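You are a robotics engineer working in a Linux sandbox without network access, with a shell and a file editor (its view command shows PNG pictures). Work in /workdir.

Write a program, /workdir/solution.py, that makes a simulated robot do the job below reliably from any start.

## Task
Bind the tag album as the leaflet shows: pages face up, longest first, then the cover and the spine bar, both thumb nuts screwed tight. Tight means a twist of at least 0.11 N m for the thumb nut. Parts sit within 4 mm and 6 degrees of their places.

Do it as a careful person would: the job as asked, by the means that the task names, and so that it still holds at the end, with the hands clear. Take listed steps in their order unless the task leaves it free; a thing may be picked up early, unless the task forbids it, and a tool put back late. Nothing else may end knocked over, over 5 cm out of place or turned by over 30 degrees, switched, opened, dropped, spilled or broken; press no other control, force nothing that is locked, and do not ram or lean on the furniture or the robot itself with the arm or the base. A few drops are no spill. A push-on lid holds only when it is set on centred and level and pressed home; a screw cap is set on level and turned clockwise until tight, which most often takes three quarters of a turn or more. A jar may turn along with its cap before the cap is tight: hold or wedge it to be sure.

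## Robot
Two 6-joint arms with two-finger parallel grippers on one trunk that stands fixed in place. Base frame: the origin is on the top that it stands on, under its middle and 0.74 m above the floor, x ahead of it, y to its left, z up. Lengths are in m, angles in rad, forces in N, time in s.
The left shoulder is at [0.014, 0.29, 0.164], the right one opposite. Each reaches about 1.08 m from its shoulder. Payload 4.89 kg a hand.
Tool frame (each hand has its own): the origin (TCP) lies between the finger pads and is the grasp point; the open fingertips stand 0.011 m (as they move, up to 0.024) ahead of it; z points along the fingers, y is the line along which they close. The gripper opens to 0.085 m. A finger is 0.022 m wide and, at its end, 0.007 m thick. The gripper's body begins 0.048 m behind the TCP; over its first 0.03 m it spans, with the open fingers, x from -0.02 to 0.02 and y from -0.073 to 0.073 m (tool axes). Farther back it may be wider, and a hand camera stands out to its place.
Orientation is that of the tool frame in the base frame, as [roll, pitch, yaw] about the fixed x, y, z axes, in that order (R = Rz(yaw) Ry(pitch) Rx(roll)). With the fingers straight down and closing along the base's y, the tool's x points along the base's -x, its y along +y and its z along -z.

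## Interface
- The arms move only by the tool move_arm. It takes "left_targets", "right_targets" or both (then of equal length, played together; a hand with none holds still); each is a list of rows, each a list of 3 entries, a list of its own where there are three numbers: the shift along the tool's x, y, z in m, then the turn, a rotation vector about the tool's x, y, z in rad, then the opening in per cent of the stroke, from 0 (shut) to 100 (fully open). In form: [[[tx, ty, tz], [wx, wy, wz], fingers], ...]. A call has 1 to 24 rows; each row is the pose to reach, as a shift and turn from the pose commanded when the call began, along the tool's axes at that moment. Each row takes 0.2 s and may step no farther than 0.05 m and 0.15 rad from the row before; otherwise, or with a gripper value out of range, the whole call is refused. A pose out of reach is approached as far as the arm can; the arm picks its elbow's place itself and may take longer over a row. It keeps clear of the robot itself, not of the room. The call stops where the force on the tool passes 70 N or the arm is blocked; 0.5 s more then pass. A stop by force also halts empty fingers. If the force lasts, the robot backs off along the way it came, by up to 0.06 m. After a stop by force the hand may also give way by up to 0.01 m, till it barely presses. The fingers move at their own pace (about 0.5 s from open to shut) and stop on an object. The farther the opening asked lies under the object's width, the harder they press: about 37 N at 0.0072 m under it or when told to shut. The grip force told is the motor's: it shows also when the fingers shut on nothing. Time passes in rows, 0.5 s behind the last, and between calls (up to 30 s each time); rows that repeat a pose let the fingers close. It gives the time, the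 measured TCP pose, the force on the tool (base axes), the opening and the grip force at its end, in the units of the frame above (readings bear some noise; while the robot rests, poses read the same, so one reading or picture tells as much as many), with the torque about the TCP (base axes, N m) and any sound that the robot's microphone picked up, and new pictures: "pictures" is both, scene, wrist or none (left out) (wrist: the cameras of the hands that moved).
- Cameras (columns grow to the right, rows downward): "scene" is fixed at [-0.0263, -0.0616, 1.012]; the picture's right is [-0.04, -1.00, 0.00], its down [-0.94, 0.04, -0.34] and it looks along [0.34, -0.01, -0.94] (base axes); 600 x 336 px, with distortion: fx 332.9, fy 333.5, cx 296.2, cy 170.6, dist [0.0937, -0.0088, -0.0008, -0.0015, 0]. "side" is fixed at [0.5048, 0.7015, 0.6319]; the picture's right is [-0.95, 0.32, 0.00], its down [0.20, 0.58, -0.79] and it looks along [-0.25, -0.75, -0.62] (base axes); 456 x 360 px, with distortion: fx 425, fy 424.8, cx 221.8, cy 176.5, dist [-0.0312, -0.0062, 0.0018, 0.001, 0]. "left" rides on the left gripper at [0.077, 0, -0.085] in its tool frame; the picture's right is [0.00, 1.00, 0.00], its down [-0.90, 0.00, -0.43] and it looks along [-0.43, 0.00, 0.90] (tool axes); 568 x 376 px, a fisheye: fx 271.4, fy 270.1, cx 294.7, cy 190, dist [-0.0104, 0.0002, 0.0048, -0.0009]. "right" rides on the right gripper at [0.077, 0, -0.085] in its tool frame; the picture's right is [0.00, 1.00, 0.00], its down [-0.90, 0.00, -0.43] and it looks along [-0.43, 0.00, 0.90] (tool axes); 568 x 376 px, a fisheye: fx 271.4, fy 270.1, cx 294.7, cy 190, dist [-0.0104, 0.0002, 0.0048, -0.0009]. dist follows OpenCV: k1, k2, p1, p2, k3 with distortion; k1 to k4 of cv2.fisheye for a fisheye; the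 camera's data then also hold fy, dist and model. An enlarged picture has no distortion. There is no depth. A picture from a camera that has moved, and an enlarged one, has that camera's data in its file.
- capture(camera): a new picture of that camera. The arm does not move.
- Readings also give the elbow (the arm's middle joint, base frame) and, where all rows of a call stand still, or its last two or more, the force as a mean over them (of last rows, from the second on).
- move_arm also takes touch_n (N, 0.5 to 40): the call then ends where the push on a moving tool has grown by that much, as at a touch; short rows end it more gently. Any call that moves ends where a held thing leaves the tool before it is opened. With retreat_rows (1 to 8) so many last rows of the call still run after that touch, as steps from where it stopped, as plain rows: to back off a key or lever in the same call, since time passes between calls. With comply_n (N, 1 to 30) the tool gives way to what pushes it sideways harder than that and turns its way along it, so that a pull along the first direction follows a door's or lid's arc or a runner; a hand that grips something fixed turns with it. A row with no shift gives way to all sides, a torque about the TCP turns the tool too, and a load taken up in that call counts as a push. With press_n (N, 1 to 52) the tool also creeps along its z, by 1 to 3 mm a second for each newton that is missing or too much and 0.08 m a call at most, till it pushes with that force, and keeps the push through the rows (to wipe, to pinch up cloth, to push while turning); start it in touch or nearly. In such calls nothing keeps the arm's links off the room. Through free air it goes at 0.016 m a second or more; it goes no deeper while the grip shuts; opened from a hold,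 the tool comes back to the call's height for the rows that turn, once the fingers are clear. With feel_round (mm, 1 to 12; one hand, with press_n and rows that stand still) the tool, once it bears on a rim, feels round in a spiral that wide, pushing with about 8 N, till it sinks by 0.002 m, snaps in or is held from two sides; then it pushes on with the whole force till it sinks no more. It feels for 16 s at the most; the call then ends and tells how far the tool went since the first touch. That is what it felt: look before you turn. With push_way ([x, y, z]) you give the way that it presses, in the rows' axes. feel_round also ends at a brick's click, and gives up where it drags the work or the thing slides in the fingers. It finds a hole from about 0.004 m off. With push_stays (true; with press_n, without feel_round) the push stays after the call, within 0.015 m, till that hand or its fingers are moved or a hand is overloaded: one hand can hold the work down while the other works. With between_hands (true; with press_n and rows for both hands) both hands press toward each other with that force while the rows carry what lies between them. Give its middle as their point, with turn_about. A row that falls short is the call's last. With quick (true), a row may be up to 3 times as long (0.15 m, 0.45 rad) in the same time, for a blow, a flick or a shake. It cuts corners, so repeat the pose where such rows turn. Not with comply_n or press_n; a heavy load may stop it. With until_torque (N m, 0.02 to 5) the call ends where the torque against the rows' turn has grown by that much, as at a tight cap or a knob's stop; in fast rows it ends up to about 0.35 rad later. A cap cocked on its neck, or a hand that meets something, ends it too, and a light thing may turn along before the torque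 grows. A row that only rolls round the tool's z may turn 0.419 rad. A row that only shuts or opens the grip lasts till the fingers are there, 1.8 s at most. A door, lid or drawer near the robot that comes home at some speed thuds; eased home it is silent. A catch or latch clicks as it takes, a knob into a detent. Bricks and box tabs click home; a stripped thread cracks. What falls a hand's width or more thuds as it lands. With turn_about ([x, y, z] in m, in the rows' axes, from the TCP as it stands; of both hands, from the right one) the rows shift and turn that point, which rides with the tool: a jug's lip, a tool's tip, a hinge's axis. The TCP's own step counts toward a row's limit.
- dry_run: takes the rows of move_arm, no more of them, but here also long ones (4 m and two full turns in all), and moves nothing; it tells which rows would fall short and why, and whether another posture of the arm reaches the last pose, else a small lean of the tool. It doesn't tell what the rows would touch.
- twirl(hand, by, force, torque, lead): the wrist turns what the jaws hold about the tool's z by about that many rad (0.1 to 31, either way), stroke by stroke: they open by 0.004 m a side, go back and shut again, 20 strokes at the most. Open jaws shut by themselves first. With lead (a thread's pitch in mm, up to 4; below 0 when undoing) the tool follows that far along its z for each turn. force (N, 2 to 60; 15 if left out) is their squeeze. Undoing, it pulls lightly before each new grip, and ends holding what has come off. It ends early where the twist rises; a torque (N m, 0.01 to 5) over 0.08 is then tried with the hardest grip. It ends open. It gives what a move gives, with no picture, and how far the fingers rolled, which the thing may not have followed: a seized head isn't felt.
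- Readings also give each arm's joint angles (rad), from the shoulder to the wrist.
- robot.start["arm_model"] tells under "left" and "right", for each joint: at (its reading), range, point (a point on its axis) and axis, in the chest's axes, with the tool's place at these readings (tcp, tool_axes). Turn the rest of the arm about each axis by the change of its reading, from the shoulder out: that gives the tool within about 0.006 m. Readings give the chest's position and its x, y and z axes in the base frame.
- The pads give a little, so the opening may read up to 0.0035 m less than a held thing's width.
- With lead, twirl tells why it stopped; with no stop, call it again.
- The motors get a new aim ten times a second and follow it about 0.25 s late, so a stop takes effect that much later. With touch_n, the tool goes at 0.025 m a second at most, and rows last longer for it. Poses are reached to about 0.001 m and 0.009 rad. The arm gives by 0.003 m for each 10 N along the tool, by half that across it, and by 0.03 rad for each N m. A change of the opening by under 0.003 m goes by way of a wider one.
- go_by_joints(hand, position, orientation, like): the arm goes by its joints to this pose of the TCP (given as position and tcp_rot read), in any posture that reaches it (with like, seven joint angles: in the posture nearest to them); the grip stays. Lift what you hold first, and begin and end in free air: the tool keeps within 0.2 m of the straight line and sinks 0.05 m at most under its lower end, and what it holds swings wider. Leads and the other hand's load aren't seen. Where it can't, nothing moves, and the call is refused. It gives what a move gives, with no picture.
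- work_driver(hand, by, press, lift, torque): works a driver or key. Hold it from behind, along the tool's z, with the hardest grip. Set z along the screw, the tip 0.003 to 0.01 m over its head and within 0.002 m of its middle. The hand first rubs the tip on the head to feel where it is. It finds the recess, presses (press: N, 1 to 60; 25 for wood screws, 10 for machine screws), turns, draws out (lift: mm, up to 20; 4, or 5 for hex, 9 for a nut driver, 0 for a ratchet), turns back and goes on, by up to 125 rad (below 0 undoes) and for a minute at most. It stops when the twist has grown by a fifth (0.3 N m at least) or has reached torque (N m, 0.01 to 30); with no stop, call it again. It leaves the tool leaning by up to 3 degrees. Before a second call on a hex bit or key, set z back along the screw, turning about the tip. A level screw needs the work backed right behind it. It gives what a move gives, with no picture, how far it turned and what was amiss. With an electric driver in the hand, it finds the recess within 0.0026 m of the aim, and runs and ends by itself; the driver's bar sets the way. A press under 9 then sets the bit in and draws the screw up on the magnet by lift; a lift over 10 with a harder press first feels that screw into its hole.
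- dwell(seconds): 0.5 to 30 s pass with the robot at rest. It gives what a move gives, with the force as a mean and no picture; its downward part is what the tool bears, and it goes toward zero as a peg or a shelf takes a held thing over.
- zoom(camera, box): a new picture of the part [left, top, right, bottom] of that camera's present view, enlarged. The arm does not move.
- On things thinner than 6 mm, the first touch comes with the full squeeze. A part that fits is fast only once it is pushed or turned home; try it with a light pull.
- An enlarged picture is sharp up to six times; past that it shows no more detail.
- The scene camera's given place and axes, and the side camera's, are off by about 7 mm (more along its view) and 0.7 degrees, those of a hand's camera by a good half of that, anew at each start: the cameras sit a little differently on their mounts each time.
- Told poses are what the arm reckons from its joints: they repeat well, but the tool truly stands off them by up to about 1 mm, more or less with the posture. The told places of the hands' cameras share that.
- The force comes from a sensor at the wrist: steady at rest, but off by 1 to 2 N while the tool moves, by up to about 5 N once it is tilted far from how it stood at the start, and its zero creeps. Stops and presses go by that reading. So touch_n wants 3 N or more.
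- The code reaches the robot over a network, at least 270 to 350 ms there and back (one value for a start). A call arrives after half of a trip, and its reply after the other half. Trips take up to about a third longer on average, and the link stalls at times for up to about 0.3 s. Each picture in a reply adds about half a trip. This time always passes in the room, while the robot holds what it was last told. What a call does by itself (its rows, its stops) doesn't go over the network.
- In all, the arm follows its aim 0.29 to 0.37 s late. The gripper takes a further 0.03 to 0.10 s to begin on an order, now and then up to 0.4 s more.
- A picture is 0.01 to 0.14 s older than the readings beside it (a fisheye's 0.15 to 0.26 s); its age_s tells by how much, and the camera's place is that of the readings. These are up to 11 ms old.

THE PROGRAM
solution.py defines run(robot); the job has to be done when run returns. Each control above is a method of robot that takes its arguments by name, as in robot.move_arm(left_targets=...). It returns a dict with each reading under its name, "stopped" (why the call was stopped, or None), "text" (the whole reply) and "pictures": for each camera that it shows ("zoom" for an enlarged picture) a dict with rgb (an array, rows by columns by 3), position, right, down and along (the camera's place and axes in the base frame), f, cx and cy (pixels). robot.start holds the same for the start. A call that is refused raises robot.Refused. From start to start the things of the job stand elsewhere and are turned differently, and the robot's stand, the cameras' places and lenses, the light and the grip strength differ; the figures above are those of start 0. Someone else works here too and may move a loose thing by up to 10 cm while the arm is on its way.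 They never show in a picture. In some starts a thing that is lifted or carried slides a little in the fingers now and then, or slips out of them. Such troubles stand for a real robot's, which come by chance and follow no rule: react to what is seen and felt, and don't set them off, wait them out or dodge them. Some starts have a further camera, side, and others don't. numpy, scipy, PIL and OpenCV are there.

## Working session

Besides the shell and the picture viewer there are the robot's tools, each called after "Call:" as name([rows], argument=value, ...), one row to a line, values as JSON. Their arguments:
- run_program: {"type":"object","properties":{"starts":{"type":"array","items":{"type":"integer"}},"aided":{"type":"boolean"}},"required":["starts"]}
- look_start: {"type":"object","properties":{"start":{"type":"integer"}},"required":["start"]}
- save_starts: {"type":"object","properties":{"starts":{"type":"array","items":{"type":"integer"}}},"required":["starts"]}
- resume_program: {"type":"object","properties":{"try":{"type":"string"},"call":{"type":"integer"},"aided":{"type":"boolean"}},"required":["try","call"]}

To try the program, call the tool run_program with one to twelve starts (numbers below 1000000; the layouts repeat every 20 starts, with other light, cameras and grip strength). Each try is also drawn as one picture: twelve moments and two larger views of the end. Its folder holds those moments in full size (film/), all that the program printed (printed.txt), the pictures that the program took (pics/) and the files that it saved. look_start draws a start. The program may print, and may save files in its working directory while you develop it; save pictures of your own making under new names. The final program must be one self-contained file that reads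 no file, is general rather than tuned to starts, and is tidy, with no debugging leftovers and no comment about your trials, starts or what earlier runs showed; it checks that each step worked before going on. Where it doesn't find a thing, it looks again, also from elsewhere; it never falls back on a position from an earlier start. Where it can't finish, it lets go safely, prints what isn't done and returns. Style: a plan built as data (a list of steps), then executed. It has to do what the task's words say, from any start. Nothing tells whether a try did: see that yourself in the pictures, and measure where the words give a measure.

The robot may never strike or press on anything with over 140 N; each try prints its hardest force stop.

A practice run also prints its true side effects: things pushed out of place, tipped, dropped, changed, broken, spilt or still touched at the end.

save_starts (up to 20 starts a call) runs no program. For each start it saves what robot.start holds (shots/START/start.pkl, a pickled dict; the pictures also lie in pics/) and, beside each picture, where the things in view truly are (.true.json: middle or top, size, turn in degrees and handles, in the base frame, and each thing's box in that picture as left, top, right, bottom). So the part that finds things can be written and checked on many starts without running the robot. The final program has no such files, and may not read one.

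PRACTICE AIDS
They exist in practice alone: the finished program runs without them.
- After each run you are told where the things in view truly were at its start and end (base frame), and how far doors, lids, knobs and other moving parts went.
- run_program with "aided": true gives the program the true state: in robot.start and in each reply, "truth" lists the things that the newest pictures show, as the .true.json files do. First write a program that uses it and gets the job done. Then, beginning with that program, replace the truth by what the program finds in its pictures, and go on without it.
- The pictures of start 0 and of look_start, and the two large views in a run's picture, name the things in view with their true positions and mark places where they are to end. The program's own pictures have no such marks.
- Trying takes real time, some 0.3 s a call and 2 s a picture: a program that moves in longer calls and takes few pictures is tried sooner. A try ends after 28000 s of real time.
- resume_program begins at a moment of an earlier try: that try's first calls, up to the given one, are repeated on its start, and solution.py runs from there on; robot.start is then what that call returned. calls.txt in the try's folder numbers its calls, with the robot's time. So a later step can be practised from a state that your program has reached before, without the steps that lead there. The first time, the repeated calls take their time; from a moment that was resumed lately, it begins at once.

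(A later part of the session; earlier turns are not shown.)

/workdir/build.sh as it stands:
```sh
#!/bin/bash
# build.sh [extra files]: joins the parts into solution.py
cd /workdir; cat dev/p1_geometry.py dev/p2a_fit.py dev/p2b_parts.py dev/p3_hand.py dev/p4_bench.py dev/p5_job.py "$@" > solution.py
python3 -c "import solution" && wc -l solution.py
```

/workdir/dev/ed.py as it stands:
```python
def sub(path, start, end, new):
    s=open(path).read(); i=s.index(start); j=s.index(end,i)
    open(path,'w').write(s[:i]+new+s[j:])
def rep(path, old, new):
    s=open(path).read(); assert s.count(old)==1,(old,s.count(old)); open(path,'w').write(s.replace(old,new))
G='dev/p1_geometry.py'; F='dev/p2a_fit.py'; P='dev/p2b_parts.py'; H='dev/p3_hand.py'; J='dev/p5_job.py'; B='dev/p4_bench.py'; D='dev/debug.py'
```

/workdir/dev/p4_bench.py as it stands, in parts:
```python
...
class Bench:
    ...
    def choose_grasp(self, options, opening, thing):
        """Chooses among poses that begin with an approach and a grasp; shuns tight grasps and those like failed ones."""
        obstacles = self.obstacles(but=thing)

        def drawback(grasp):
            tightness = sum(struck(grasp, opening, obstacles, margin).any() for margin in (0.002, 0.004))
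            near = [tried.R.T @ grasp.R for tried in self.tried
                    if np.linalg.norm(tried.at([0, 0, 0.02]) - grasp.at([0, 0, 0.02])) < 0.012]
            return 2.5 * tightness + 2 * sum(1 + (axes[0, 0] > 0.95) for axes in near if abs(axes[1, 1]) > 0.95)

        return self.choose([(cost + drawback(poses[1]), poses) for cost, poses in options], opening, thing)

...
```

```bash
cd /workdir && python3 - <<'E'
exec(open('dev/ed.py').read())
rep(B,'"""Chooses among poses that begin with an approach and a grasp; shuns tight grasps and those like failed ones."""','"""Chooses among poses that begin with an approach and a grasp, shunning tight grasps and failed ones."""')
E
awk 'length>120 {print FILENAME": "FNR}' dev/p*.py; cat dev/debug.py; echo ------; cat /tmp/x_load.py; echo ------; cat dev/x_save.py; mkdir -p keep/d6 && cp dev/p*.py keep/d6/; ./build.sh dev/debug.py /tmp/x_load.py; sed -n 275,312p runs/029_start5215/calls.txt 2>/dev/null | cut -c1-160; ls runs | tail -20
```

```text
# ======== development only ========
import pickle, traceback, time as _time
np.set_printoptions(precision=4, suppress=True, linewidth=200)
_LOG = []; _R = {}; _CAP = 2600
def _show(P):
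    return 'None' if P is None else f"{(P.p*1000).round(1)} hd {np.degrees(P.heading):.1f} tilt {np.degrees(P.tilt):.1f}"
import builtins
_DBG = []
def _say(*a): _DBG.append(f"[{_R.get('L',{}).get('clock',0):.0f}s #{_R.get('n',0)}] " + ' '.join(map(str, a)))
def print(t):
    _say(t)
    if not t.startswith('done'): builtins.print(_DBG[-1][:160] if 'Traceback' not in t else t[-600:])
_call = Hand.call
def _c(self, control, **kw):
    _R['L'] = self.readings; _R['n'] = _R.get('n', 0) + 1
    if self.readings.get('clock', 0) > _CAP: raise RuntimeError('time cap')
    r = _call(self, control, **kw)
    if f'{self.name}_torque' in r and control in ('move_arm', 'dwell'): _R.setdefault('tq', []).append((r[f'{self.name}_torque'][2], r[f'{self.name}_gripper_force']))
    if r.get('stopped'): _say('STOP', control, r['stopped'][:110].replace('the force on the tool changed by as much as was asked; the commanded pose now', 'TOUCH'), self.pose.p, 'w', self.width)
    for l in r['text'].split('\n'):
        if 'sound' in l or 'heard' in l or 'thud' in l: _say('SOUND', l[:150])
    return r
Hand.call = _c
_look = Hand.look
def _l(self, points, margin):
    v = _look(self, points, margin)
    import inspect
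    tag = '/'.join(f.function for f in inspect.stack()[1:4][::-1])
    _LOG.append(dict(tag=f"{len(_LOG)} {tag}", hand=self.name, pic={k: x for k, x in v.data.items() if k != 'rgb'}, png=cv2.imencode('.png', v.rgb)[1], tool=(v.tool.p, v.tool.R),
                     truth=self.readings.get('truth'), width=self.width, err=(self.camera_error.p, self.camera_error.R)))
    return v
Hand.look = _l
def _truth(name, near):
    T = [t for t in (_R['L'].get('truth') or []) if t['name'] in name]
    if not T or near is None: return ''
    t = min(T, key=lambda t: np.linalg.norm(np.array(t['centre']) - near))
    return f"err {((near - t['centre'])*1000).round(1)} true yaw {t['yaw']} tilt {t['tilt']}"
_bf = best_fit
def best_fit(*a, **k):
    _R['m'] = _bf(*a, **k); return _R['m']
_fp = find_plate
def find_plate(plate, view, guesses=()):
    P = _fp(plate, view, guesses)
    _say(f'pic{len(_LOG)-1}', plate, _show(P), f"sup {_R['m'].support:.2f}", _truth(('album page', 'album cover', 'spine bar'), P and P.at(plate.centre))); return P
_fn = fit_nut
def fit_nut(views, guesses, reach):
    P = _fn(views, guesses, reach)
    _say(f'pic{len(_LOG)-1} nut', _show(P), f"sup {_R['m'].support:.2f}", _truth(('thumb nut',), P and P.p)); return P
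_ce = camera_error
def camera_error(*a):
    e, m = _ce(*a); _say('calib', len(a[0]), (e.p*1000).round(2), np.degrees(rotvec(e.R)).round(2), f'misfit {m*1000:.2f}'); return e, m
def _wrap(cls, name, after=None):
    f = getattr(cls, name)
    def g(self, *a, **k):
        r = f(self, *a, **k)
        _say(name, after(self, r) if after else ''); return r
    setattr(cls, name, g)
_wrap(Bench, 'view_album', lambda s, r: f"back {_show(s.back)} sup {_R['m'].support:.2f}")
_wrap(Bench, 'grip', lambda s, r: f"tcp {_show(s.hand.pose)} w {s.hand.width} F {s.hand.reading('gripper_force')} held {_show(s.held)}")
_wrap(Bench, 'let_go', lambda s, r: f"tcp {_show(s.hand.pose)} held {_show(s.held)}")
_wrap(Bench, 'carry', lambda s, r: f"tcp {_show(s.hand.pose)}")
_wrap(Job, 'measure_back', lambda s, r: str([(str(p), p.colour is not None and p.colour.round(2).tolist()) for p in s.plates]) + f' far {s.far_limit:.3f}')
_wrap(Hand, 'wrench', lambda s, r: f'{r:.3f} readings {[t for t, f in _R.get("tq", [])[-16:]]} F {_R["tq"][-2][1]}')
_wrap(Bench, 'change_hands', lambda s, r: s.hand.name)
_wrap(Bench, 'note_nuts', lambda s, r: str([(n.pose.p*1000).round().tolist() for n in s.nuts]))
_wrap(Bench, 'stand_nut_up')
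_wrap(Bench, 'put_plate_back')
_wrap(Job, 'feel_top', lambda s, r: r)
_wrap(Job, 'settle')
_wrap(Job, 'turn_over')
_wrap(Job, 'feel_for_hole')
_wrap(Job, 'check_post', lambda s, r: _show(r))
_wrap(Hand, 'twirl', lambda s, r: f"{r} rolled {s.readings.get('fingers rolled')} strokes {s.readings.get('strokes')} tcp {_show(s.pose)}")
_ch = Bench.choose
def _choose(self, options, *a, **k):
    n = [0]; f = Hand.reaches
    def g(h, *p): n[0] += 1; return f(h, *p)
    Hand.reaches = g
    try: r = _ch(self, options, *a, **k)
    finally: Hand.reaches = f
    _R['n'] += n[0]
    if n[0] != 1 or not r: _say('choose: tried', n[0], r and _show(r[-1]))
    return r
Bench.choose = _choose
_run = run
def run(robot):
    try: _run(robot)
    except Exception: print(traceback.format_exc())
    finally: pickle.dump(_LOG, open('log.pkl', 'wb')); open('dbg.txt', 'w').write('\n'.join(_DBG)); builtins.print('last:', _DBG[-1][:100])
------

_g = Bench.grip
def _grip(self, thing, grasp, *a):
    _say('try grip', _show(grasp), 'thing', _show(thing.pose), 'y.axis', round(float(grasp.R[:, 1] @ thing.pose.R[:, 2]), 2)); return _g(self, thing, grasp, *a)
Bench.grip = _grip
_S = pickle.loads(bytes.fromhex('800495cc0f0000000000007d94288c046261636b948c166e756d70792e5f636f72652e6d756c74696172726179948c0c5f7265636f6e7374727563749493948c056e756d7079948c076e6461727261799493944b0085944301629487945294284b014b03859468058c0564747970659493948c02663894898887945294284b038c013c944e4e4e4affffffff4affffffff4b007494628943187debbca8979ed13f8c89693a3e9fc53ffee34a558abe8c3f94749462680468074b008594680987945294284b014b034b038694681189434800f8135627fa213f5749f3faffffefbf00000000000000005749f3faffffef3f00f8135627fa213f000000000000000000000000000000000000000000000000000000000000f03f9474946286948c036661729468028c067363616c6172949394681143087136426ef958de3f94869452948c046e757473945d9428680468074b008594680987945294284b014b038594681189431897e1035e19a0c03f4743863b80c5c63f80e9263108ac7c3f94749462680468074b008594680987945294284b014b03859468118943189228291b3647b83fa4ad48ae0f53bb3f80e9263108ac7c3f94749462680468074b008594680987945294284b014b0385946811894318264ba8e9203cdf3fdb43bb655d0dd4bf285c8fc2f528ac3f94749462658c0468616e64948c057269676874948c0568616e6473947d9428683828680468074b008594680987945294284b014b038594681189431880255980256006bf823cb65aed154abf44a7361e5e263ebf94749462680468074b008594680987945294284b014b034b03869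468118943480bec1c0a95ffef3fc8fb01e20bbe833fa36944bc2aae68bf80d24f0c63c483bfa78b81518dffef3f0a6e22b4427d70bf476683dd6f5c683f7c299557899b703f56f3207de5ffef3f94749462681f68114308d5c31470bd988c3f9486945294680468074b008594680987945294284b014b0285946811894310b81e85eb51b8ae3fe17a14ae47e1dabf9474946274948c046c6566749428680468074b008594680987945294284b014b0385946811894318b04a3115b62656bf0e7c477eb8ff463ffc3573867ce170bf94749462680468074b008594680987945294284b014b034b0386946811894348a9d537fae0ffef3f06fe5cc2c09a733f083a1d80022b653f980e5fe55d9873bfa85da32de7ffef3f2ce504b371094dbfa012a318d73365bfe4457aeda2a14c3fb878df2cf8ffef3f94749462681f681143084d8328d34d238a3f9486945294680468074b008594680987945294284b014b0285946811894310b81e85eb51b8ae3fe17a14ae47e1da3f947494627494758c06706c61746573945d9428288c047061676594473fc495182a993100473f889374bc6a7efa680468074b008594680987945294284b014b038594680e8c02663494898887945294284b0368124e4e4e4affffffff4affffffff4b0074946289430c779426bda7d488be18329e3e94749462680468074b008594680987945294284b014b038594681189431873da91e655a7d13f5903e96b057bc53fa7f4b0fe3973913f94749462680468074b008594680987945294284b014b034b03869468118943483c8885812db381bf4782f7aeacffefbf5914953e54e0613f686a691e9bffef3f7fd72dbbcfad81bffd0d78b75b13733f9754cb8169ff72bfade69fa48434623fe2aba343e4ffef3f94749462680468074b008594680987945294284b014b03859468118943185644dd89f201ca3fe67f4616c511aabfd7d16c1655d3953f94749462680468074b008594680987945294284b014b034b038694681189434800022eb6b1425d3fde2fd2a7fcffefbf0000000000000000de2fd2a7fcffef3f00022eb6b1425d3f000000000000000000000000000000000000000000000000ffffffffffffef3f94749462749428686a473fc318fc50481726473f889374bc6a7efa680468074b008594680987945294284b014b038594687189430c7315d8be7c45c8bd7b6f043f94749462680468074b008594680987945294284b014b0385946811894318fd3e72a240a8d13f268770ff9c84c53f492d0043f432963f94749462680468074b008594680987945294284b014b034b038694681189434862ce4c63e57a6b3fb53b0aa7eeffefbf2012d8b4f6d762bf699d4b08f2ffef3fda69e9e9ee736b3fcb4b7a2ec3af573f0405535d618f57bf50fa871d1ae262bf9cca9d42f8ffef3f94749462680468074b008594680987945294284b014b0385946811894318d280bc31f080d33f39a7c014dcfad73f8e37feef2237963f94749462680468074b008594680987945294284b014b034b038694681189434800c9097aac6e5abfbe005545fdffefbf0000000000000000be005545fdffef3f00c9097aac6e5abf000000000000000000000000000000000000000000000000000000000000f03f94749462749428686a473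fc1db22d0e5606e473f889374bc6a7efa680468074b008594680987945294284b014b038594687189430caa108ebe4056ba3ed66fb8bd94749462680468074b008594680987945294284b014b0385946811894318bf3c9cecd3a5d13f90513347608dc53feffcf5f1b35c9a3f94749462680468074b008594680987945294284b014b034b0386946811894348532dbf24fc2f5abfcc8f58cadcffefbf552419c36ed0763f2a94f4b0fcffef3f1ac60d75fc415abfab6675480f1b49bf5df4353ed565493f2b5814ad23cf763fe10390dadeffef3f94749462680468074b008594680987945294284b014b0385946811894318c3996a07e2fbd93fe6a28744b047b0bf186ca0f60130923f94749462680468074b008594680987945294284b014b034b038694681189434800cd4e6c3da257bfb41172d1fdffefbf0000000000000000b41172d1fdffef3f00cd4e6c3da257bf000000000000000000000000000000000000000000000000010000000000f03f94749462749428686a473fc096bb98c7e2a4473f889374bc6a7efa680468074b008594680987945294284b014b038594687189430c43448b3e99ee423edda7edbe94749462680468074b008594680987945294284b014b03859468118943181651cdb1109bd13f08d39a447496c53fa321561507b69e3f94749462680468074b008594680987945294284b014b034b0386946811894348af42d7926b3768bfba5f2066f6ffefbf37df1770492d45bf03f5f13cf2ffef3f583d0624913468bf2eddc021eb2b61bfeea2a6cae427613fb429d90a3b6145bf17096ff4faffef3f94749462680468074b008594680987945294284b014b0385946811894318241a1af01705ca3f9db1c70d9a4ed73fd67c794bdf0b943f94749462680468074b008594680987945294284b014b034b0386946811894348804e1ecf246884bf20104fe397ffefbf000000000000000020104fe397ffef3f804e1ecf246884bf000000000000000000000000000000000000000000000000000000000000f03f94749462749428686a473fbec56d5cfaad0a473f889374bc6a7efa680468074b008594680987945294284b014b038594687189430c1934073fa6e883bd11f5ecbe94749462680468074b008594680987945294284b014b0385946811894318bb07e1ba95a7d13f8a8ae2accaa5c53fb313c73aa696a13f94749462680468074b008594680987945294284b014b034b03869468118943489aef6c0889524e3f2ae99664bfffefbf234a8f554ded7f3f0fd5a877deffef3f8e0fa02b67e54c3f4dd8573d25e176bf50c5bceac1d9763f81c0446697f27f3fb0f69c929fffef3f94749462680468074b008594680987945294284b014b03859468118943181a1a321c0e88d33f5fabef12980bb2bf40b4781d510d963f94749462680468074b008594680987945294284b014b034b03869468118943480020fc080a6c0a3f177851ffffffefbf0000000000000000177851ffffffef3f0020fc080a6c0a3f000000000000000000000000000000000000000000000000000000000000f03f94749462749428686a473fbc226809d49533473f889374bc6a7efa680468074b008594680987945294284b014b038594687189430cf87e623e0a216bbe4514f13b94749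462680468074b008594680987945294284b014b038594681189431882f99c760ea5d13f91baf1e11da1c53f7140e6fdb241a33f94749462680468074b008594680987945294284b014b034b03869468118943484648d6ba0cde55bf2ece546edbffefbf2eebb6be1d90773fba77db7cfaffef3fdff8dffeed0a56bff4b07942086b5ebf67920fc15b8b5e3fe38f9f85808d773f4cc43eafd9ffef3f94749462680468074b008594680987945294284b014b0385946811894318227423ebacfad93f3a927bc0c0acd63f7d938e9581fb923f94749462680468074b008594680987945294284b014b034b0386946811894348c048c97800fc7a3fd60b5d7dd2ffefbf0000000000000000d60b5d7dd2ffef3fc048c97800fc7a3f000000000000000000000000000000000000000000000000000000000000f03f947494627494288c05636f76657294473fb98c7e28240b7e473f889374bc6a7efa680468074b008594680987945294284b014b038594687189430cecb3c0bc40e9c8bcce4a493d94749462680468074b008594680987945294284b014b0385946811894318c299ef74a69ed13fd04e62ee2db4c53fa5bd7d9fb440a53f94749462680468074b008594680987945294284b014b034b0386946811894348067b803df1f35bbf4cf6849fe8ffefbf181914307908723f53d21b28f9ffef3f31e5e584bfd05bbfd97929a0aa465f3f19138f343a275fbf3bc05f96df0b723f72e6b0dae7ffef3f94749462680468074b008594680987945294284b014b0385946811894318b495e96eecf5d83f2145af1ed43ac13f3f1f2b48f990943f94749462680468074b008594680987945294284b014b034b03869468118943480040ae2b88e1f13e5304ecffffffefbf00000000000000005304ecffffffef3f0040ae2b88e1f13e000000000000000000000000000000000000000000000000000000000000f03f947494627494288c0362617294473f942c3c9eecbfb1473f842c3c9eecbfb14e680468074b008594680987945294284b014b038594681189431811b69dd7099bd13fe31734e1b8a2c53f3c9aeb247d01a73f94749462680468074b008594680987945294284b014b034b038694681189434885a6cc538ce873bf52fbb01033f9efbfd33f840d7db5a4bf9f4c1dfefeeeef3fd9de8e1c5d7d7ebf5916544b1160b03f1fdda0af5170b0bfe8a0ebd1bb81a4bf49b9eb8b81e8ef3f94749462680468074b008594680987945294284b014b03859468118943182b13c87a4646c93fbc95ef136278c23f801c253656739c3f94749462680468074b008594680987945294284b014b034b0386946811894348ebff8fe10ffdefbfea9815a21d6c9b3f0000000000000000ea9815a21d6c9bbfebff8fe10ffdefbf000000000000000000000000000000000000000000000000000000000000f03f94749462749465752e'))
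_hi = Hand.__init__
def _init(self, robot, name, readings):
    class _Fake: start = {'arm_model': {name: {'point': [list(_S['hands'][name][3]) + [0]]}}}
    _hi(self, _Fake, name, readings); self.robot = robot
Hand.__init__ = _init
def _load(job):
    job.hand.call('dwell', seconds=0.5)
    job.back = Pose(*_S['back']); job.far_limit = _S['far']; job.nuts = [Nut(level(p, 0)) for p in _S['nuts']]
    if job.hand.name != _S['hand']: job.hand, job.other = job.other, job.hand
    for h in (job.hand, job.other):
        p, R, h.back_height, _ = _S['hands'][h.name]; h.camera_error = Pose(p, R); h.aim = h.pose
    job.plates = [Plate(k, l, lip, c, Pose(p, R), Pose(hp, hR)) for k, l, lip, c, p, R, hp, hR in _S['plates']]
    job.stacked = 8
PLAN[:] = [('load', _load, ()), ('nut', Job.set_nut_on, (POSTS[0],))]
------

def _save(job):
    pickle.dump(dict(back=(job.back.p, job.back.R), far=job.far_limit, nuts=[n.pose.p for n in job.nuts], hand=job.hand.name,
                     hands={h.name: (h.camera_error.p, h.camera_error.R, h.back_height, h.base) for h in (job.hand, job.other)},
                     plates=[(p.kind, p.length, p.lip, p.colour, p.pose.p, p.pose.R, p.home.p, p.home.R) for p in job.plates]), open('state.pkl', 'wb'))
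PLAN.insert(14, ('save', _save, ()))
_g = Bench.grip
def _grip(self, thing, grasp, *a):
    _say('try grip', _show(grasp), 'thing', _show(thing.pose), 'y.axis', round(float(grasp.R[:, 1] @ thing.pose.R[:, 2]), 2)); return _g(self, thing, grasp, *a)
Bench.grip = _grip
1771 solution.py
275 407.8 s move_arm
276 408.1 s zoom
277 410.0 s move_arm
278 411.4 s move_arm
279 413.4 s move_arm
280 415.2 s move_arm
281 416.3 s move_arm
282 417.6 s move_arm
283 420.9 s move_arm
284 421.2 s zoom
285 422.9 s move_arm
286 423.3 s zoom
287 423.9 s zoom
288 424.6 s dry_run
289 426.7 s move_arm
290 427.0 s zoom
291 427.5 s zoom
292 428.3 s dry_run
293 428.7 s dry_run
294 429.0 s dry_run
295 429.4 s dry_run
296 432.6 s move_arm
297 433.9 s move_arm
298 434.2 s zoom
299 436.2 s move_arm
300 437.6 s move_arm
301 439.5 s move_arm
302 441.3 s move_arm
303 442.6 s move_arm
304 443.9 s move_arm
305 447.2 s move_arm
306 447.5 s zoom
307 449.2 s move_arm
308 449.6 s zoom
309 450.2 s zoom
310 450.9 s dry_run
311 453.0 s move_arm
312 453.3 s zoom
028_start117
028_start118
028_start119
028_start2003
028_start31417
028_start500009
028_start777770
029_start4200
029_start4301
029_start4402
029_start4504
029_start4605
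029_start4706
029_start4807
029_start4908
029_start5011
029_start5112
029_start5215
029_start5316
030_start5215
```

```bash
cd /workdir && cat dev/p3_hand.py
```

```text
# ---------------------------------------------------------------- the arms

STROKE = 0.085
SHOULDER_HEIGHT, UPPER_ARM, FOREARM = 0.164, 0.425, 0.392
WRIST_ASIDE, WRIST_AHEAD = 0.133, 0.100     # from the forearm's end to the wrist
HAND_LENGTH = 0.242                         # from the wrist to the TCP
ROLL_MARGIN = 0.3                           # kept off the ends of the last joint's range
ELBOW_ROOM = 0.045                          # an elbow that stands out farther beside its base may meet a wall
EASY_REACH = (0.39, 0.84)                   # the distances from its base at which an arm works freely
TRANSIT = 0.095                             # a TCP height at which fingers and load clear the album


class Trouble(Exception):
    """A step did not work out."""


class Hand:
    """One arm with its gripper and camera. `aim` follows the pose that is commanded."""

    def __init__(self, robot, name, readings):
        self.robot, self.name, self.readings = robot, name, readings
        self.side = 1 if name == "left" else -1
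        self.base = np.array(robot.start["arm_model"][name]["point"][0][:2])
        self.aim = self.pose
        self.opening = min(self.width, STROKE)
        self.holding = 0.0            # the width of what it holds
        self.misses = []              # places that it could not get to
        self.camera_error = ORIGIN
        self.lens = None
        self.back_height = None       # as this arm reckons it

    # readings

    def reading(self, key):
        return np.array(self.readings[f"{self.name}_{key}"], float)

    @property
    def pose(self):
        return Pose(self.reading("position"), Rotation.from_euler("xyz", self.reading("tcp_rot")).as_matrix())

    @property
    def width(self):
        return float(self.reading("width"))

    def call(self, control, **arguments):
        try:
            reply = getattr(self.robot, control)(**arguments)
        except self.robot.Refused as refusal:
            raise Trouble(f"{control} was refused: {refusal}") from None
        self.readings.update(reply)
        return reply

    # posture

    def wrist(self, pose):
        return pose.backed_off(HAND_LENGTH).p - np.r_[self.base, SHOULDER_HEIGHT]

    def plane(self, pose):
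        """The heading of the upper arm and the forearm."""
        wrist = self.wrist(pose)
        return heading_of(wrist) + self.side * np.arcsin(min(1, WRIST_ASIDE / np.linalg.norm(wrist[:2])))

    def roll(self, pose):
        """The tool's heading against the arm's, counted within the last joint's range."""
        return (heading_of(swing(pose.R[:, 2], -UP) @ pose.R[:, 0]) - self.plane(pose)) % (2 * np.pi)

    def has_room(self, pose):
        """Whether the elbow keeps in beside the arm's base, and the forearm's end well over the bench."""
        ahead, wrist = way(self.plane(pose)), self.wrist(pose)
        pitch = np.arctan2(pose.R[:, 2] @ ahead, -pose.R[2, 2])
        out, up = wrist @ ahead - WRIST_AHEAD * np.cos(pitch), wrist[2] - WRIST_AHEAD * np.sin(pitch)
        span = np.hypot(out, up)
        bend = np.arccos(np.clip((UPPER_ARM ** 2 + span ** 2 - FOREARM ** 2) / (2 * UPPER_ARM * span), -1, 1))
        elbow_out = self.side * ahead[1] * UPPER_ARM * np.cos(np.arctan2(up, out) + bend)
        return elbow_out < ELBOW_ROOM and SHOULDER_HEIGHT + up > 0.11

    def suits(self, pose):
        return ROLL_MARGIN < self.roll(pose) < 2 * np.pi - ROLL_MARGIN and self.has_room(pose)

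    def strain(self, point):
        """Zero where the arm works freely; it grows with the distance from there and with each miss."""
        radius = np.linalg.norm(point[:2] - self.base)
        misses = sum(np.linalg.norm((point - miss)[:2]) < 0.05 for miss in self.misses)
        return max(EASY_REACH[0] - radius, radius - EASY_REACH[1], 0) + misses

    # paths

    def arc(self, start, end, step):
        """Poses round the arm's base from start to end, rolling the way that the wrist can."""
        ends = []
        for pose in (start, end):
            out = pose.p[:2] - self.base
            ends.append(np.r_[np.linalg.norm(out), heading_of(out), pose.p[2], self.plane(pose) + self.roll(pose),
                              rotvec(swing(-UP, pose.R[:, 2]))])
        span = ends[1] - ends[0]
        length = np.linalg.norm([span[0], span[1] * max(ends[0][0], ends[1][0]), span[2]])
        count = int(max(length / step, (abs(span[3]) + np.linalg.norm(span[4:])) / 0.14)) + 1
        poses = []
        for share in np.linspace(0, 1, count + 1)[1:]:
            radius, bearing, z, heading, *lean = ends[0] + share * span
            poses.append(Pose(np.r_[self.base, z] + radius * way(bearing), turn(lean) @ fingers_down(heading)))
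        return poses

    def route(self, end):
        """The way to a pose: a point straight up, an arc, and the pose, straight down from its end."""
        near = np.linalg.norm((end.p - self.aim.p)[:2]) < 0.02 and np.linalg.norm(rotvec(self.aim.R.T @ end.R)) < 0.2
        start, over = (pose if near else pose.at_height(max(pose.p[2], TRANSIT)) for pose in (self.aim, end))
        return [start, *self.arc(start, over, 0.03 if self.holding else 0.04), end]

    def rows(self, poses):
        """The rows for these poses; a turn that passes a half turn is counted on."""
        back, spin, rows = self.aim.inverse(), np.zeros(3), []
        for pose in (back @ pose for pose in poses):
            short = rotvec(pose.R)
            long = short * (1 - 2 * np.pi / (np.linalg.norm(short) + 1e-12))
            spin = long if np.linalg.norm(long - spin) < np.linalg.norm(short - spin) else short
            rows.append([pose.p.tolist(), spin.tolist(), float(np.clip(100 * self.opening / STROKE, 0, 100))])
        return rows

    def reaches(self, path):
        """Whether the arm can follow these poses."""
        if not self.suits(path[-1]) or not all(map(self.has_room, path[1:])):
            return False
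        samples = [path[0], *path[-3:0:-(len(path) // 20 + 1)][::-1], *path[-2:]]
        return "fall short" not in self.robot.dry_run(**{f"{self.name}_targets": self.rows(samples)})["text"]

    # motion

    def play(self, poses, **options):
        """Runs through the poses and tells why the arm stopped early, if it did."""
        for first in range(0, len(poses), 24):
            batch = poses[first:first + 24]
            went = np.linalg.norm(batch[-1].p - self.aim.p) > 2 * MM
            targets = {f"{self.name}_targets": self.rows(batch)}
            stopped = self.call("move_arm", **targets, pictures="none", **options)["stopped"]
            off = batch[-1].inverse() @ self.pose
            if stopped or np.linalg.norm(off.p) > 2.5 * MM:
                self.aim = self.pose
            else:
                self.aim = batch[-1].nudged(0.25 * went * np.r_[off.p, rotvec(off.R)])
            if self.width < self.holding - 2.5 * MM:
                self.holding = 0.0
                raise Trouble("the part slipped out of the fingers")
            if stopped:
                return stopped
        return None

    def line(self, end, step=0.03, rest=0, **options):
        poses = between(self.aim, end, step)
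        return self.play(poses + poses[-1:] * rest, **options)

    def arrived(self, end, stopped):
        if stopped or np.linalg.norm(self.pose.p - end.p) > 4 * MM:
            self.misses.append(end.p)
            raise Trouble(f"the {self.name} hand did not get to {end.p.round(3)}: {stopped or 'out of reach'}")

    def move(self, end, **options):
        self.arrived(end, self.line(end, **options))

    def rise(self, z=TRANSIT):
        if self.pose.p[2] < z - 2 * MM:
            self.move(self.aim.at_height(z))

    def travel(self, end):
        """Goes up, over and down to a pose, and comes to rest there."""
        start, *arc, _ = self.route(end)
        if start.p[2] > self.aim.p[2] + 2 * MM:
            self.move(start)
            _, *arc, _ = self.route(end)
        self.arrived(arc[-1], self.play(arc + arc[-1:]))
        if arc[-1].p[2] > end.p[2] + MM:
            self.move(end, rest=1)

    def set_fingers(self, opening):
        self.opening = opening
        self.play([self.aim] * 3)

    def stand_by(self):
        """Goes to a place over its own side of the bench."""
        self.travel(Pose(np.array([0.40, 0.2 * self.side, 0.3]), fingers_down(np.pi)))

    def park(self):
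        """Goes up so high that the other arm can work beneath it."""
        self.stand_by()
        self.travel(Pose(np.array([0.45, 0.2 * self.side, 0.55]), fingers_down(np.pi)))

    def twirl(self, angle, torque, pitch):
        """Screws in what stands between the fingers, until the twist rises to that torque at the latest."""
        self.call("twirl", hand=self.name, by=angle, force=15, torque=torque, lead=pitch / MM)
        self.aim, self.opening = self.pose, self.width

    def wrench(self, enough):
        """Turns what stands between the fingers clockwise with the hardest grip; gives the twist that it bore.

        The twist swings as the flats of a nut pass the pads, and a single high reading counts for less.
        """
        opening = self.opening
        self.play(self.arc(self.aim, Pose(self.aim.p, fingers_down(self.plane(self.aim) + 2.0)), 0.03))
        zero = np.mean([self.call("dwell", seconds=0.5)[f"{self.name}_torque"][2] for _ in range(3)])
        self.set_fingers(0)
        highest = borne = 0.0
        for _ in range(12):
            self.play([self.aim.nudged([0, 0, 0, 0, 0, 0.12])])
            twist = self.reading("torque")[2] - zero
            highest, borne = max(highest, twist), max(borne, min(highest, twist), twist - 0.04)
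            if borne > enough:
                break
        self.set_fingers(opening)
        return borne

    # camera

    def look(self, points, margin):
        """An enlarged picture of these points and of a margin round them."""
        if not self.lens:
            whole = View(self.call("capture", camera=self.name)["pictures"][self.name], ORIGIN, self.pose, self.width)
            self.lens = whole, self.pose.inverse() @ whole.told
        whole, mount = self.lens
        corners = np.array([[x, y, 0] for x in (-margin, margin) for y in (-margin, margin)])
        region = (np.reshape(points, (-1, 1, 3)) + corners).reshape(-1, 3)
        pixels = whole.project(region, self.pose @ mount @ self.camera_error)
        size = np.array(whole.rgb.shape[1::-1])
        low = np.clip(pixels.min(axis=0), 0, size - 40)
        high = np.clip(pixels.max(axis=0), low + 40, size)
        reply = self.call("zoom", camera=self.name, box=[int(v) for v in np.r_[low, high]])
        return View(reply["pictures"]["zoom"], self.camera_error, self.pose, self.width)
```

Call:
resume_program(try="029_start5215", call=306, aided=true)

```text
start 5215: the program ran to its end; ended at 581 s after 124 calls; force stops 0; side effects: none; picture: runs/031_start5215/film.png
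truly, at the start (base frame, m): album page middle [0.205, -0.12, 0.019], turned -90.0 degrees; album page middle [0.305, 0.31, 0.019], turned -90.0 degrees; album page middle [0.405, -0.12, 0.019], turned -90.0 degrees; album page middle [0.205, 0.31, 0.019], turned -90.0 degrees; album page middle [0.305, -0.12, 0.019], turned -90.0 degrees; album page middle [0.405, 0.31, 0.019], turned -90.0 degrees; album cover middle [0.39, 0.095, 0.019], turned -90.0 degrees; spine bar middle [0.195, 0.145, 0.019], turned 0.0 degrees; thumb nut middle [0.131, 0.177, 0.009], turned -131.0 degrees; thumb nut middle [0.095, 0.105, 0.007], turned 31.0 degrees; tag album leaflet middle [0.57, 0.095, 0.133], turned -90.0 degrees; green paper pad middle [0.585, -0.25, 0.008], turned -90.0 degrees; white paper pad middle [0.585, 0.44, 0.015], turned -91.0 degrees; orange paper pad middle [0.585, -0.42, 0.013], turned -89.0 degrees; tag album board middle [0.305, 0.095, 0.009], turned -90.0 degrees; album back middle [0.275, 0.095, 0.031], turned -90.0 degrees
truly, at the end (base frame, m): album page middle [0.276, 0.101, 0.016], turned -89.0 degrees; album page middle [0.276, 0.106, 0.02], turned -89.0 degrees; album page middle [0.275, 0.111, 0.024], turned -89.0 degrees; album page middle [0.276, 0.116, 0.028], turned -89.0 degrees; album page middle [0.275, 0.121, 0.032], turned -89.0 degrees; album page middle [0.275, 0.126, 0.036], turned -90.0 degrees; album cover middle [0.275, 0.13, 0.04], turned -89.0 degrees; spine bar middle [0.274, 0.168, 0.044], turned -89.0 degrees; thumb nut middle [0.293, 0.168, 0.058], turned 106.0 degrees; thumb nut middle [0.095, 0.105, 0.007], turned 31.0 degrees; album back middle [0.275, 0.096, 0.031], turned -90.0 degrees; tag album board middle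 [0.305, 0.095, 0.009], turned -90.0 degrees; tag album leaflet middle [0.57, 0.095, 0.133], turned -90.0 degrees; white paper pad middle [0.585, 0.44, 0.015], turned -91.0 degrees
[544s #94] trouble (nut): the nut is no longer where it was
last: [580s #124] done: nut
```

```bash
cd /workdir && cat runs/031_start5215/dbg.txt | cut -c1-230
```

```text
[449s #1] done: load
[450s #4] view_album back [275.5 169.7  14. ] hd 90.1 tilt 0.0 sup 0.85
[450s #5] pic1 nut None sup 0.29 
[450s #5] check_post None
[455s #9] pic3 nut [132.  179.6   8.5] hd -15.0 tilt 89.5 sup 0.89 err [-0.   1.6 -0.5] true yaw 59.0 tilt 90
[455s #47] choose: tried 38 [141.4 179.5  27.4] hd 178.9 tilt 139.9
[476s #50] pic4 nut [132.  179.3   7.8] hd -5.1 tilt 89.7 sup 0.88 err [ 0.   1.3 -1.2] true yaw 59.0 tilt 90
[478s #51] try grip [141.4 179.2  26.7] hd 178.9 tilt 139.9 thing [132.  179.3   7.8] hd -5.1 tilt 89.7 y.axis 0.5
[483s #54] grip tcp [141.2 179.3  27.1] hd 179.1 tilt 139.9 w 0.0207 F 38.2 held [-5.4 -0.2 20.7] hd 0.3 tilt 56.3
[490s #57] carry tcp [390.3 178.5  60.2] hd 90.1 tilt 140.1
[493s #58] STOP move_arm stopped in row 9 (right hand): TOUCH l [0.3905 0.178  0.0355] w 0.0207
[495s #59] let_go tcp [390.5 178.   35.5] hd 90.1 tilt 140.1 held [-5.4 -0.2 20.7] hd 0.3 tilt 56.3
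[496s #60] stand_nut_up 
[500s #63] view_album back [275.4 169.6  14. ] hd 90.2 tilt 0.0 sup 0.83
[500s #64] pic6 nut None sup 0.29 
[500s #64] check_post None
[503s #68] pic8 nut [390.7 187.   16.8] hd -29.3 tilt 89.5 sup 0.82 err [-0.3  1.  -0.2] true yaw -29.0 tilt 90
[514s #73] pic9 nut [390.7 187.1  17.1] hd -29.3 tilt 89.9 sup 0.86 err [-0.3  1.1  0.1] true yaw -29.0 tilt 90
[516s #74] try grip [397.2 198.6  35.1] hd -119.6 tilt 139.9 thing [390.7 187.1  17.1] hd -29.3 tilt 89.9 y.axis 0.0
[521s #77] grip tcp [397.5 198.6  35.1] hd -119.6 tilt 140.0 w 0.0177 F 35.7 held [-1.3  0.2 22.3] hd -110.5 tilt 130.1
[528s #80] carry tcp [389.7 197.6  61.9] hd 90.1 tilt 155.4
[531s #81] STOP move_arm stopped in row 9 (right hand): TOUCH l [0.3895 0.1974 0.0389] w 0.0177
[533s #82] let_go tcp [389.6 197.4  38.8] hd 89.7 tilt 155.4 held [-1.3  0.2 22.3] hd -110.5 tilt 130.1
[534s #83] stand_nut_up 
[537s #86] view_album back [275.3 169.8  14. ] hd 90.1 tilt 0.0 sup 0.82
[537s #87] pic11 nut None sup 0.30 
[537s #87] check_post None
[541s #91] pic13 nut [388.9 190.4  14.8] hd 0.0 tilt 0.5 sup 0.85 err [-0.1  0.4 -0.2] true yaw 108.0 tilt 0
[544s #94] pic14 nut None sup 0.43 
[544s #94] pic14 nut None sup 0.02 
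[544s #94] trouble (nut): the nut is no longer where it was
[549s #98] view_album back [275.3 169.5  14.1] hd 90.1 tilt 0.0 sup 0.77
[552s #100] view_album back [275.2 169.5  14.1] hd 90.1 tilt 0.0 sup 0.78
[552s #101] pic17 nut None sup 0.27 
[552s #101] check_post None
[555s #105] pic19 nut [426.8 248.4  14.8] hd 0.0 tilt 0.4 sup 0.85 err [-0.2  1.4 -0.2] true yaw 106.0 tilt 0
[560s #109] pic20 nut [426.5 248.4  15.7] hd 0.0 tilt 0.4 sup 0.81 err [-0.5  1.4  0.7] true yaw 106.0 tilt 0
[562s #110] try grip [426.5 248.4  36.2] hd 90.1 tilt 180.0 thing [426.5 248.4  15.7] hd 0.0 tilt 0.4 y.axis -0.01
[567s #113] grip tcp [426.7 248.3  36. ] hd 90.1 tilt 179.9 w 0.0173 F 22.4 held [ 0.1 -0.2 20.3] hd 90.1 tilt 179.5
[572s #116] carry tcp [293.1 169.5  86.3] hd 90.1 tilt 179.9
[572s #117] pic21 nut [293.1 168.7  65.3] hd -0.0 tilt 1.1 sup 0.78 err [ 0.1 -0.3  0.3] true yaw 106.0 tilt 0
[576s #119] STOP move_arm stopped in row 6 (right hand): TOUCH l [0.2934 0.1699 0.0794] w 0.0173
[577s #120] let_go tcp [293.4 170.3  80.8] hd 90.1 tilt 180.0 held [-0.8  0.  21. ] hd 90.1 tilt 178.8
[580s #123] view_album back [274.8 169.6  14.1] hd 90.1 tilt 0.0 sup 0.79
[580s #124] pic23 nut [293.  169.2  57.7] hd 90.1 tilt 0.4 sup 0.81 err [-0.   1.2 -0.3] true yaw 106.0 tilt 0
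[580s #124] check_post [293.  169.2  57.7] hd 90.1 tilt 0.4
[580s #124] done: nut
```

View /workdir/runs/031_start5215/film.png

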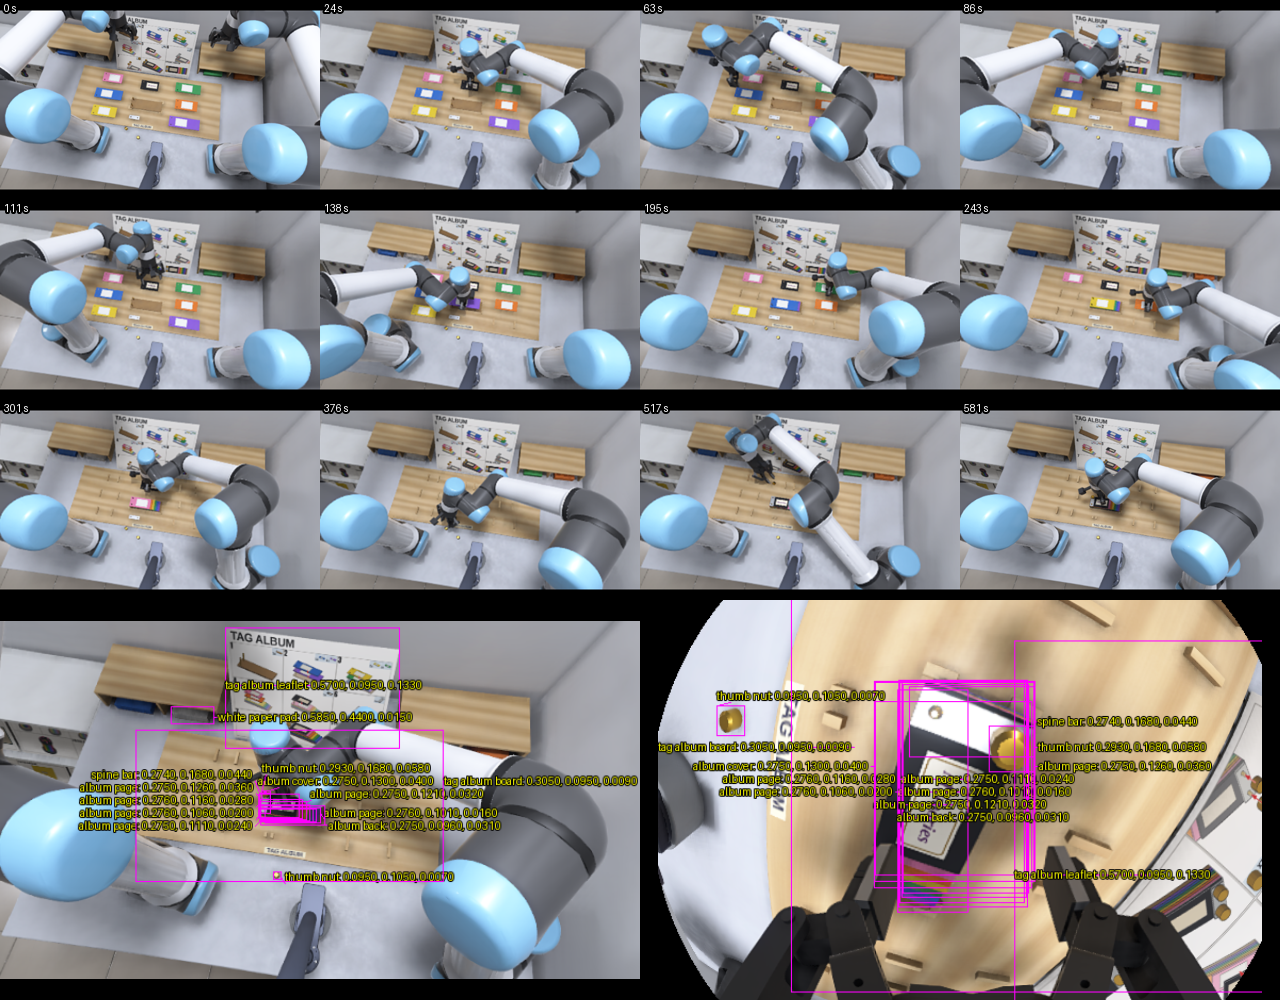

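```bash
cd /workdir && ./build.sh dev/debug.py dev/x_save.py
```

```text
1761 solution.py
```

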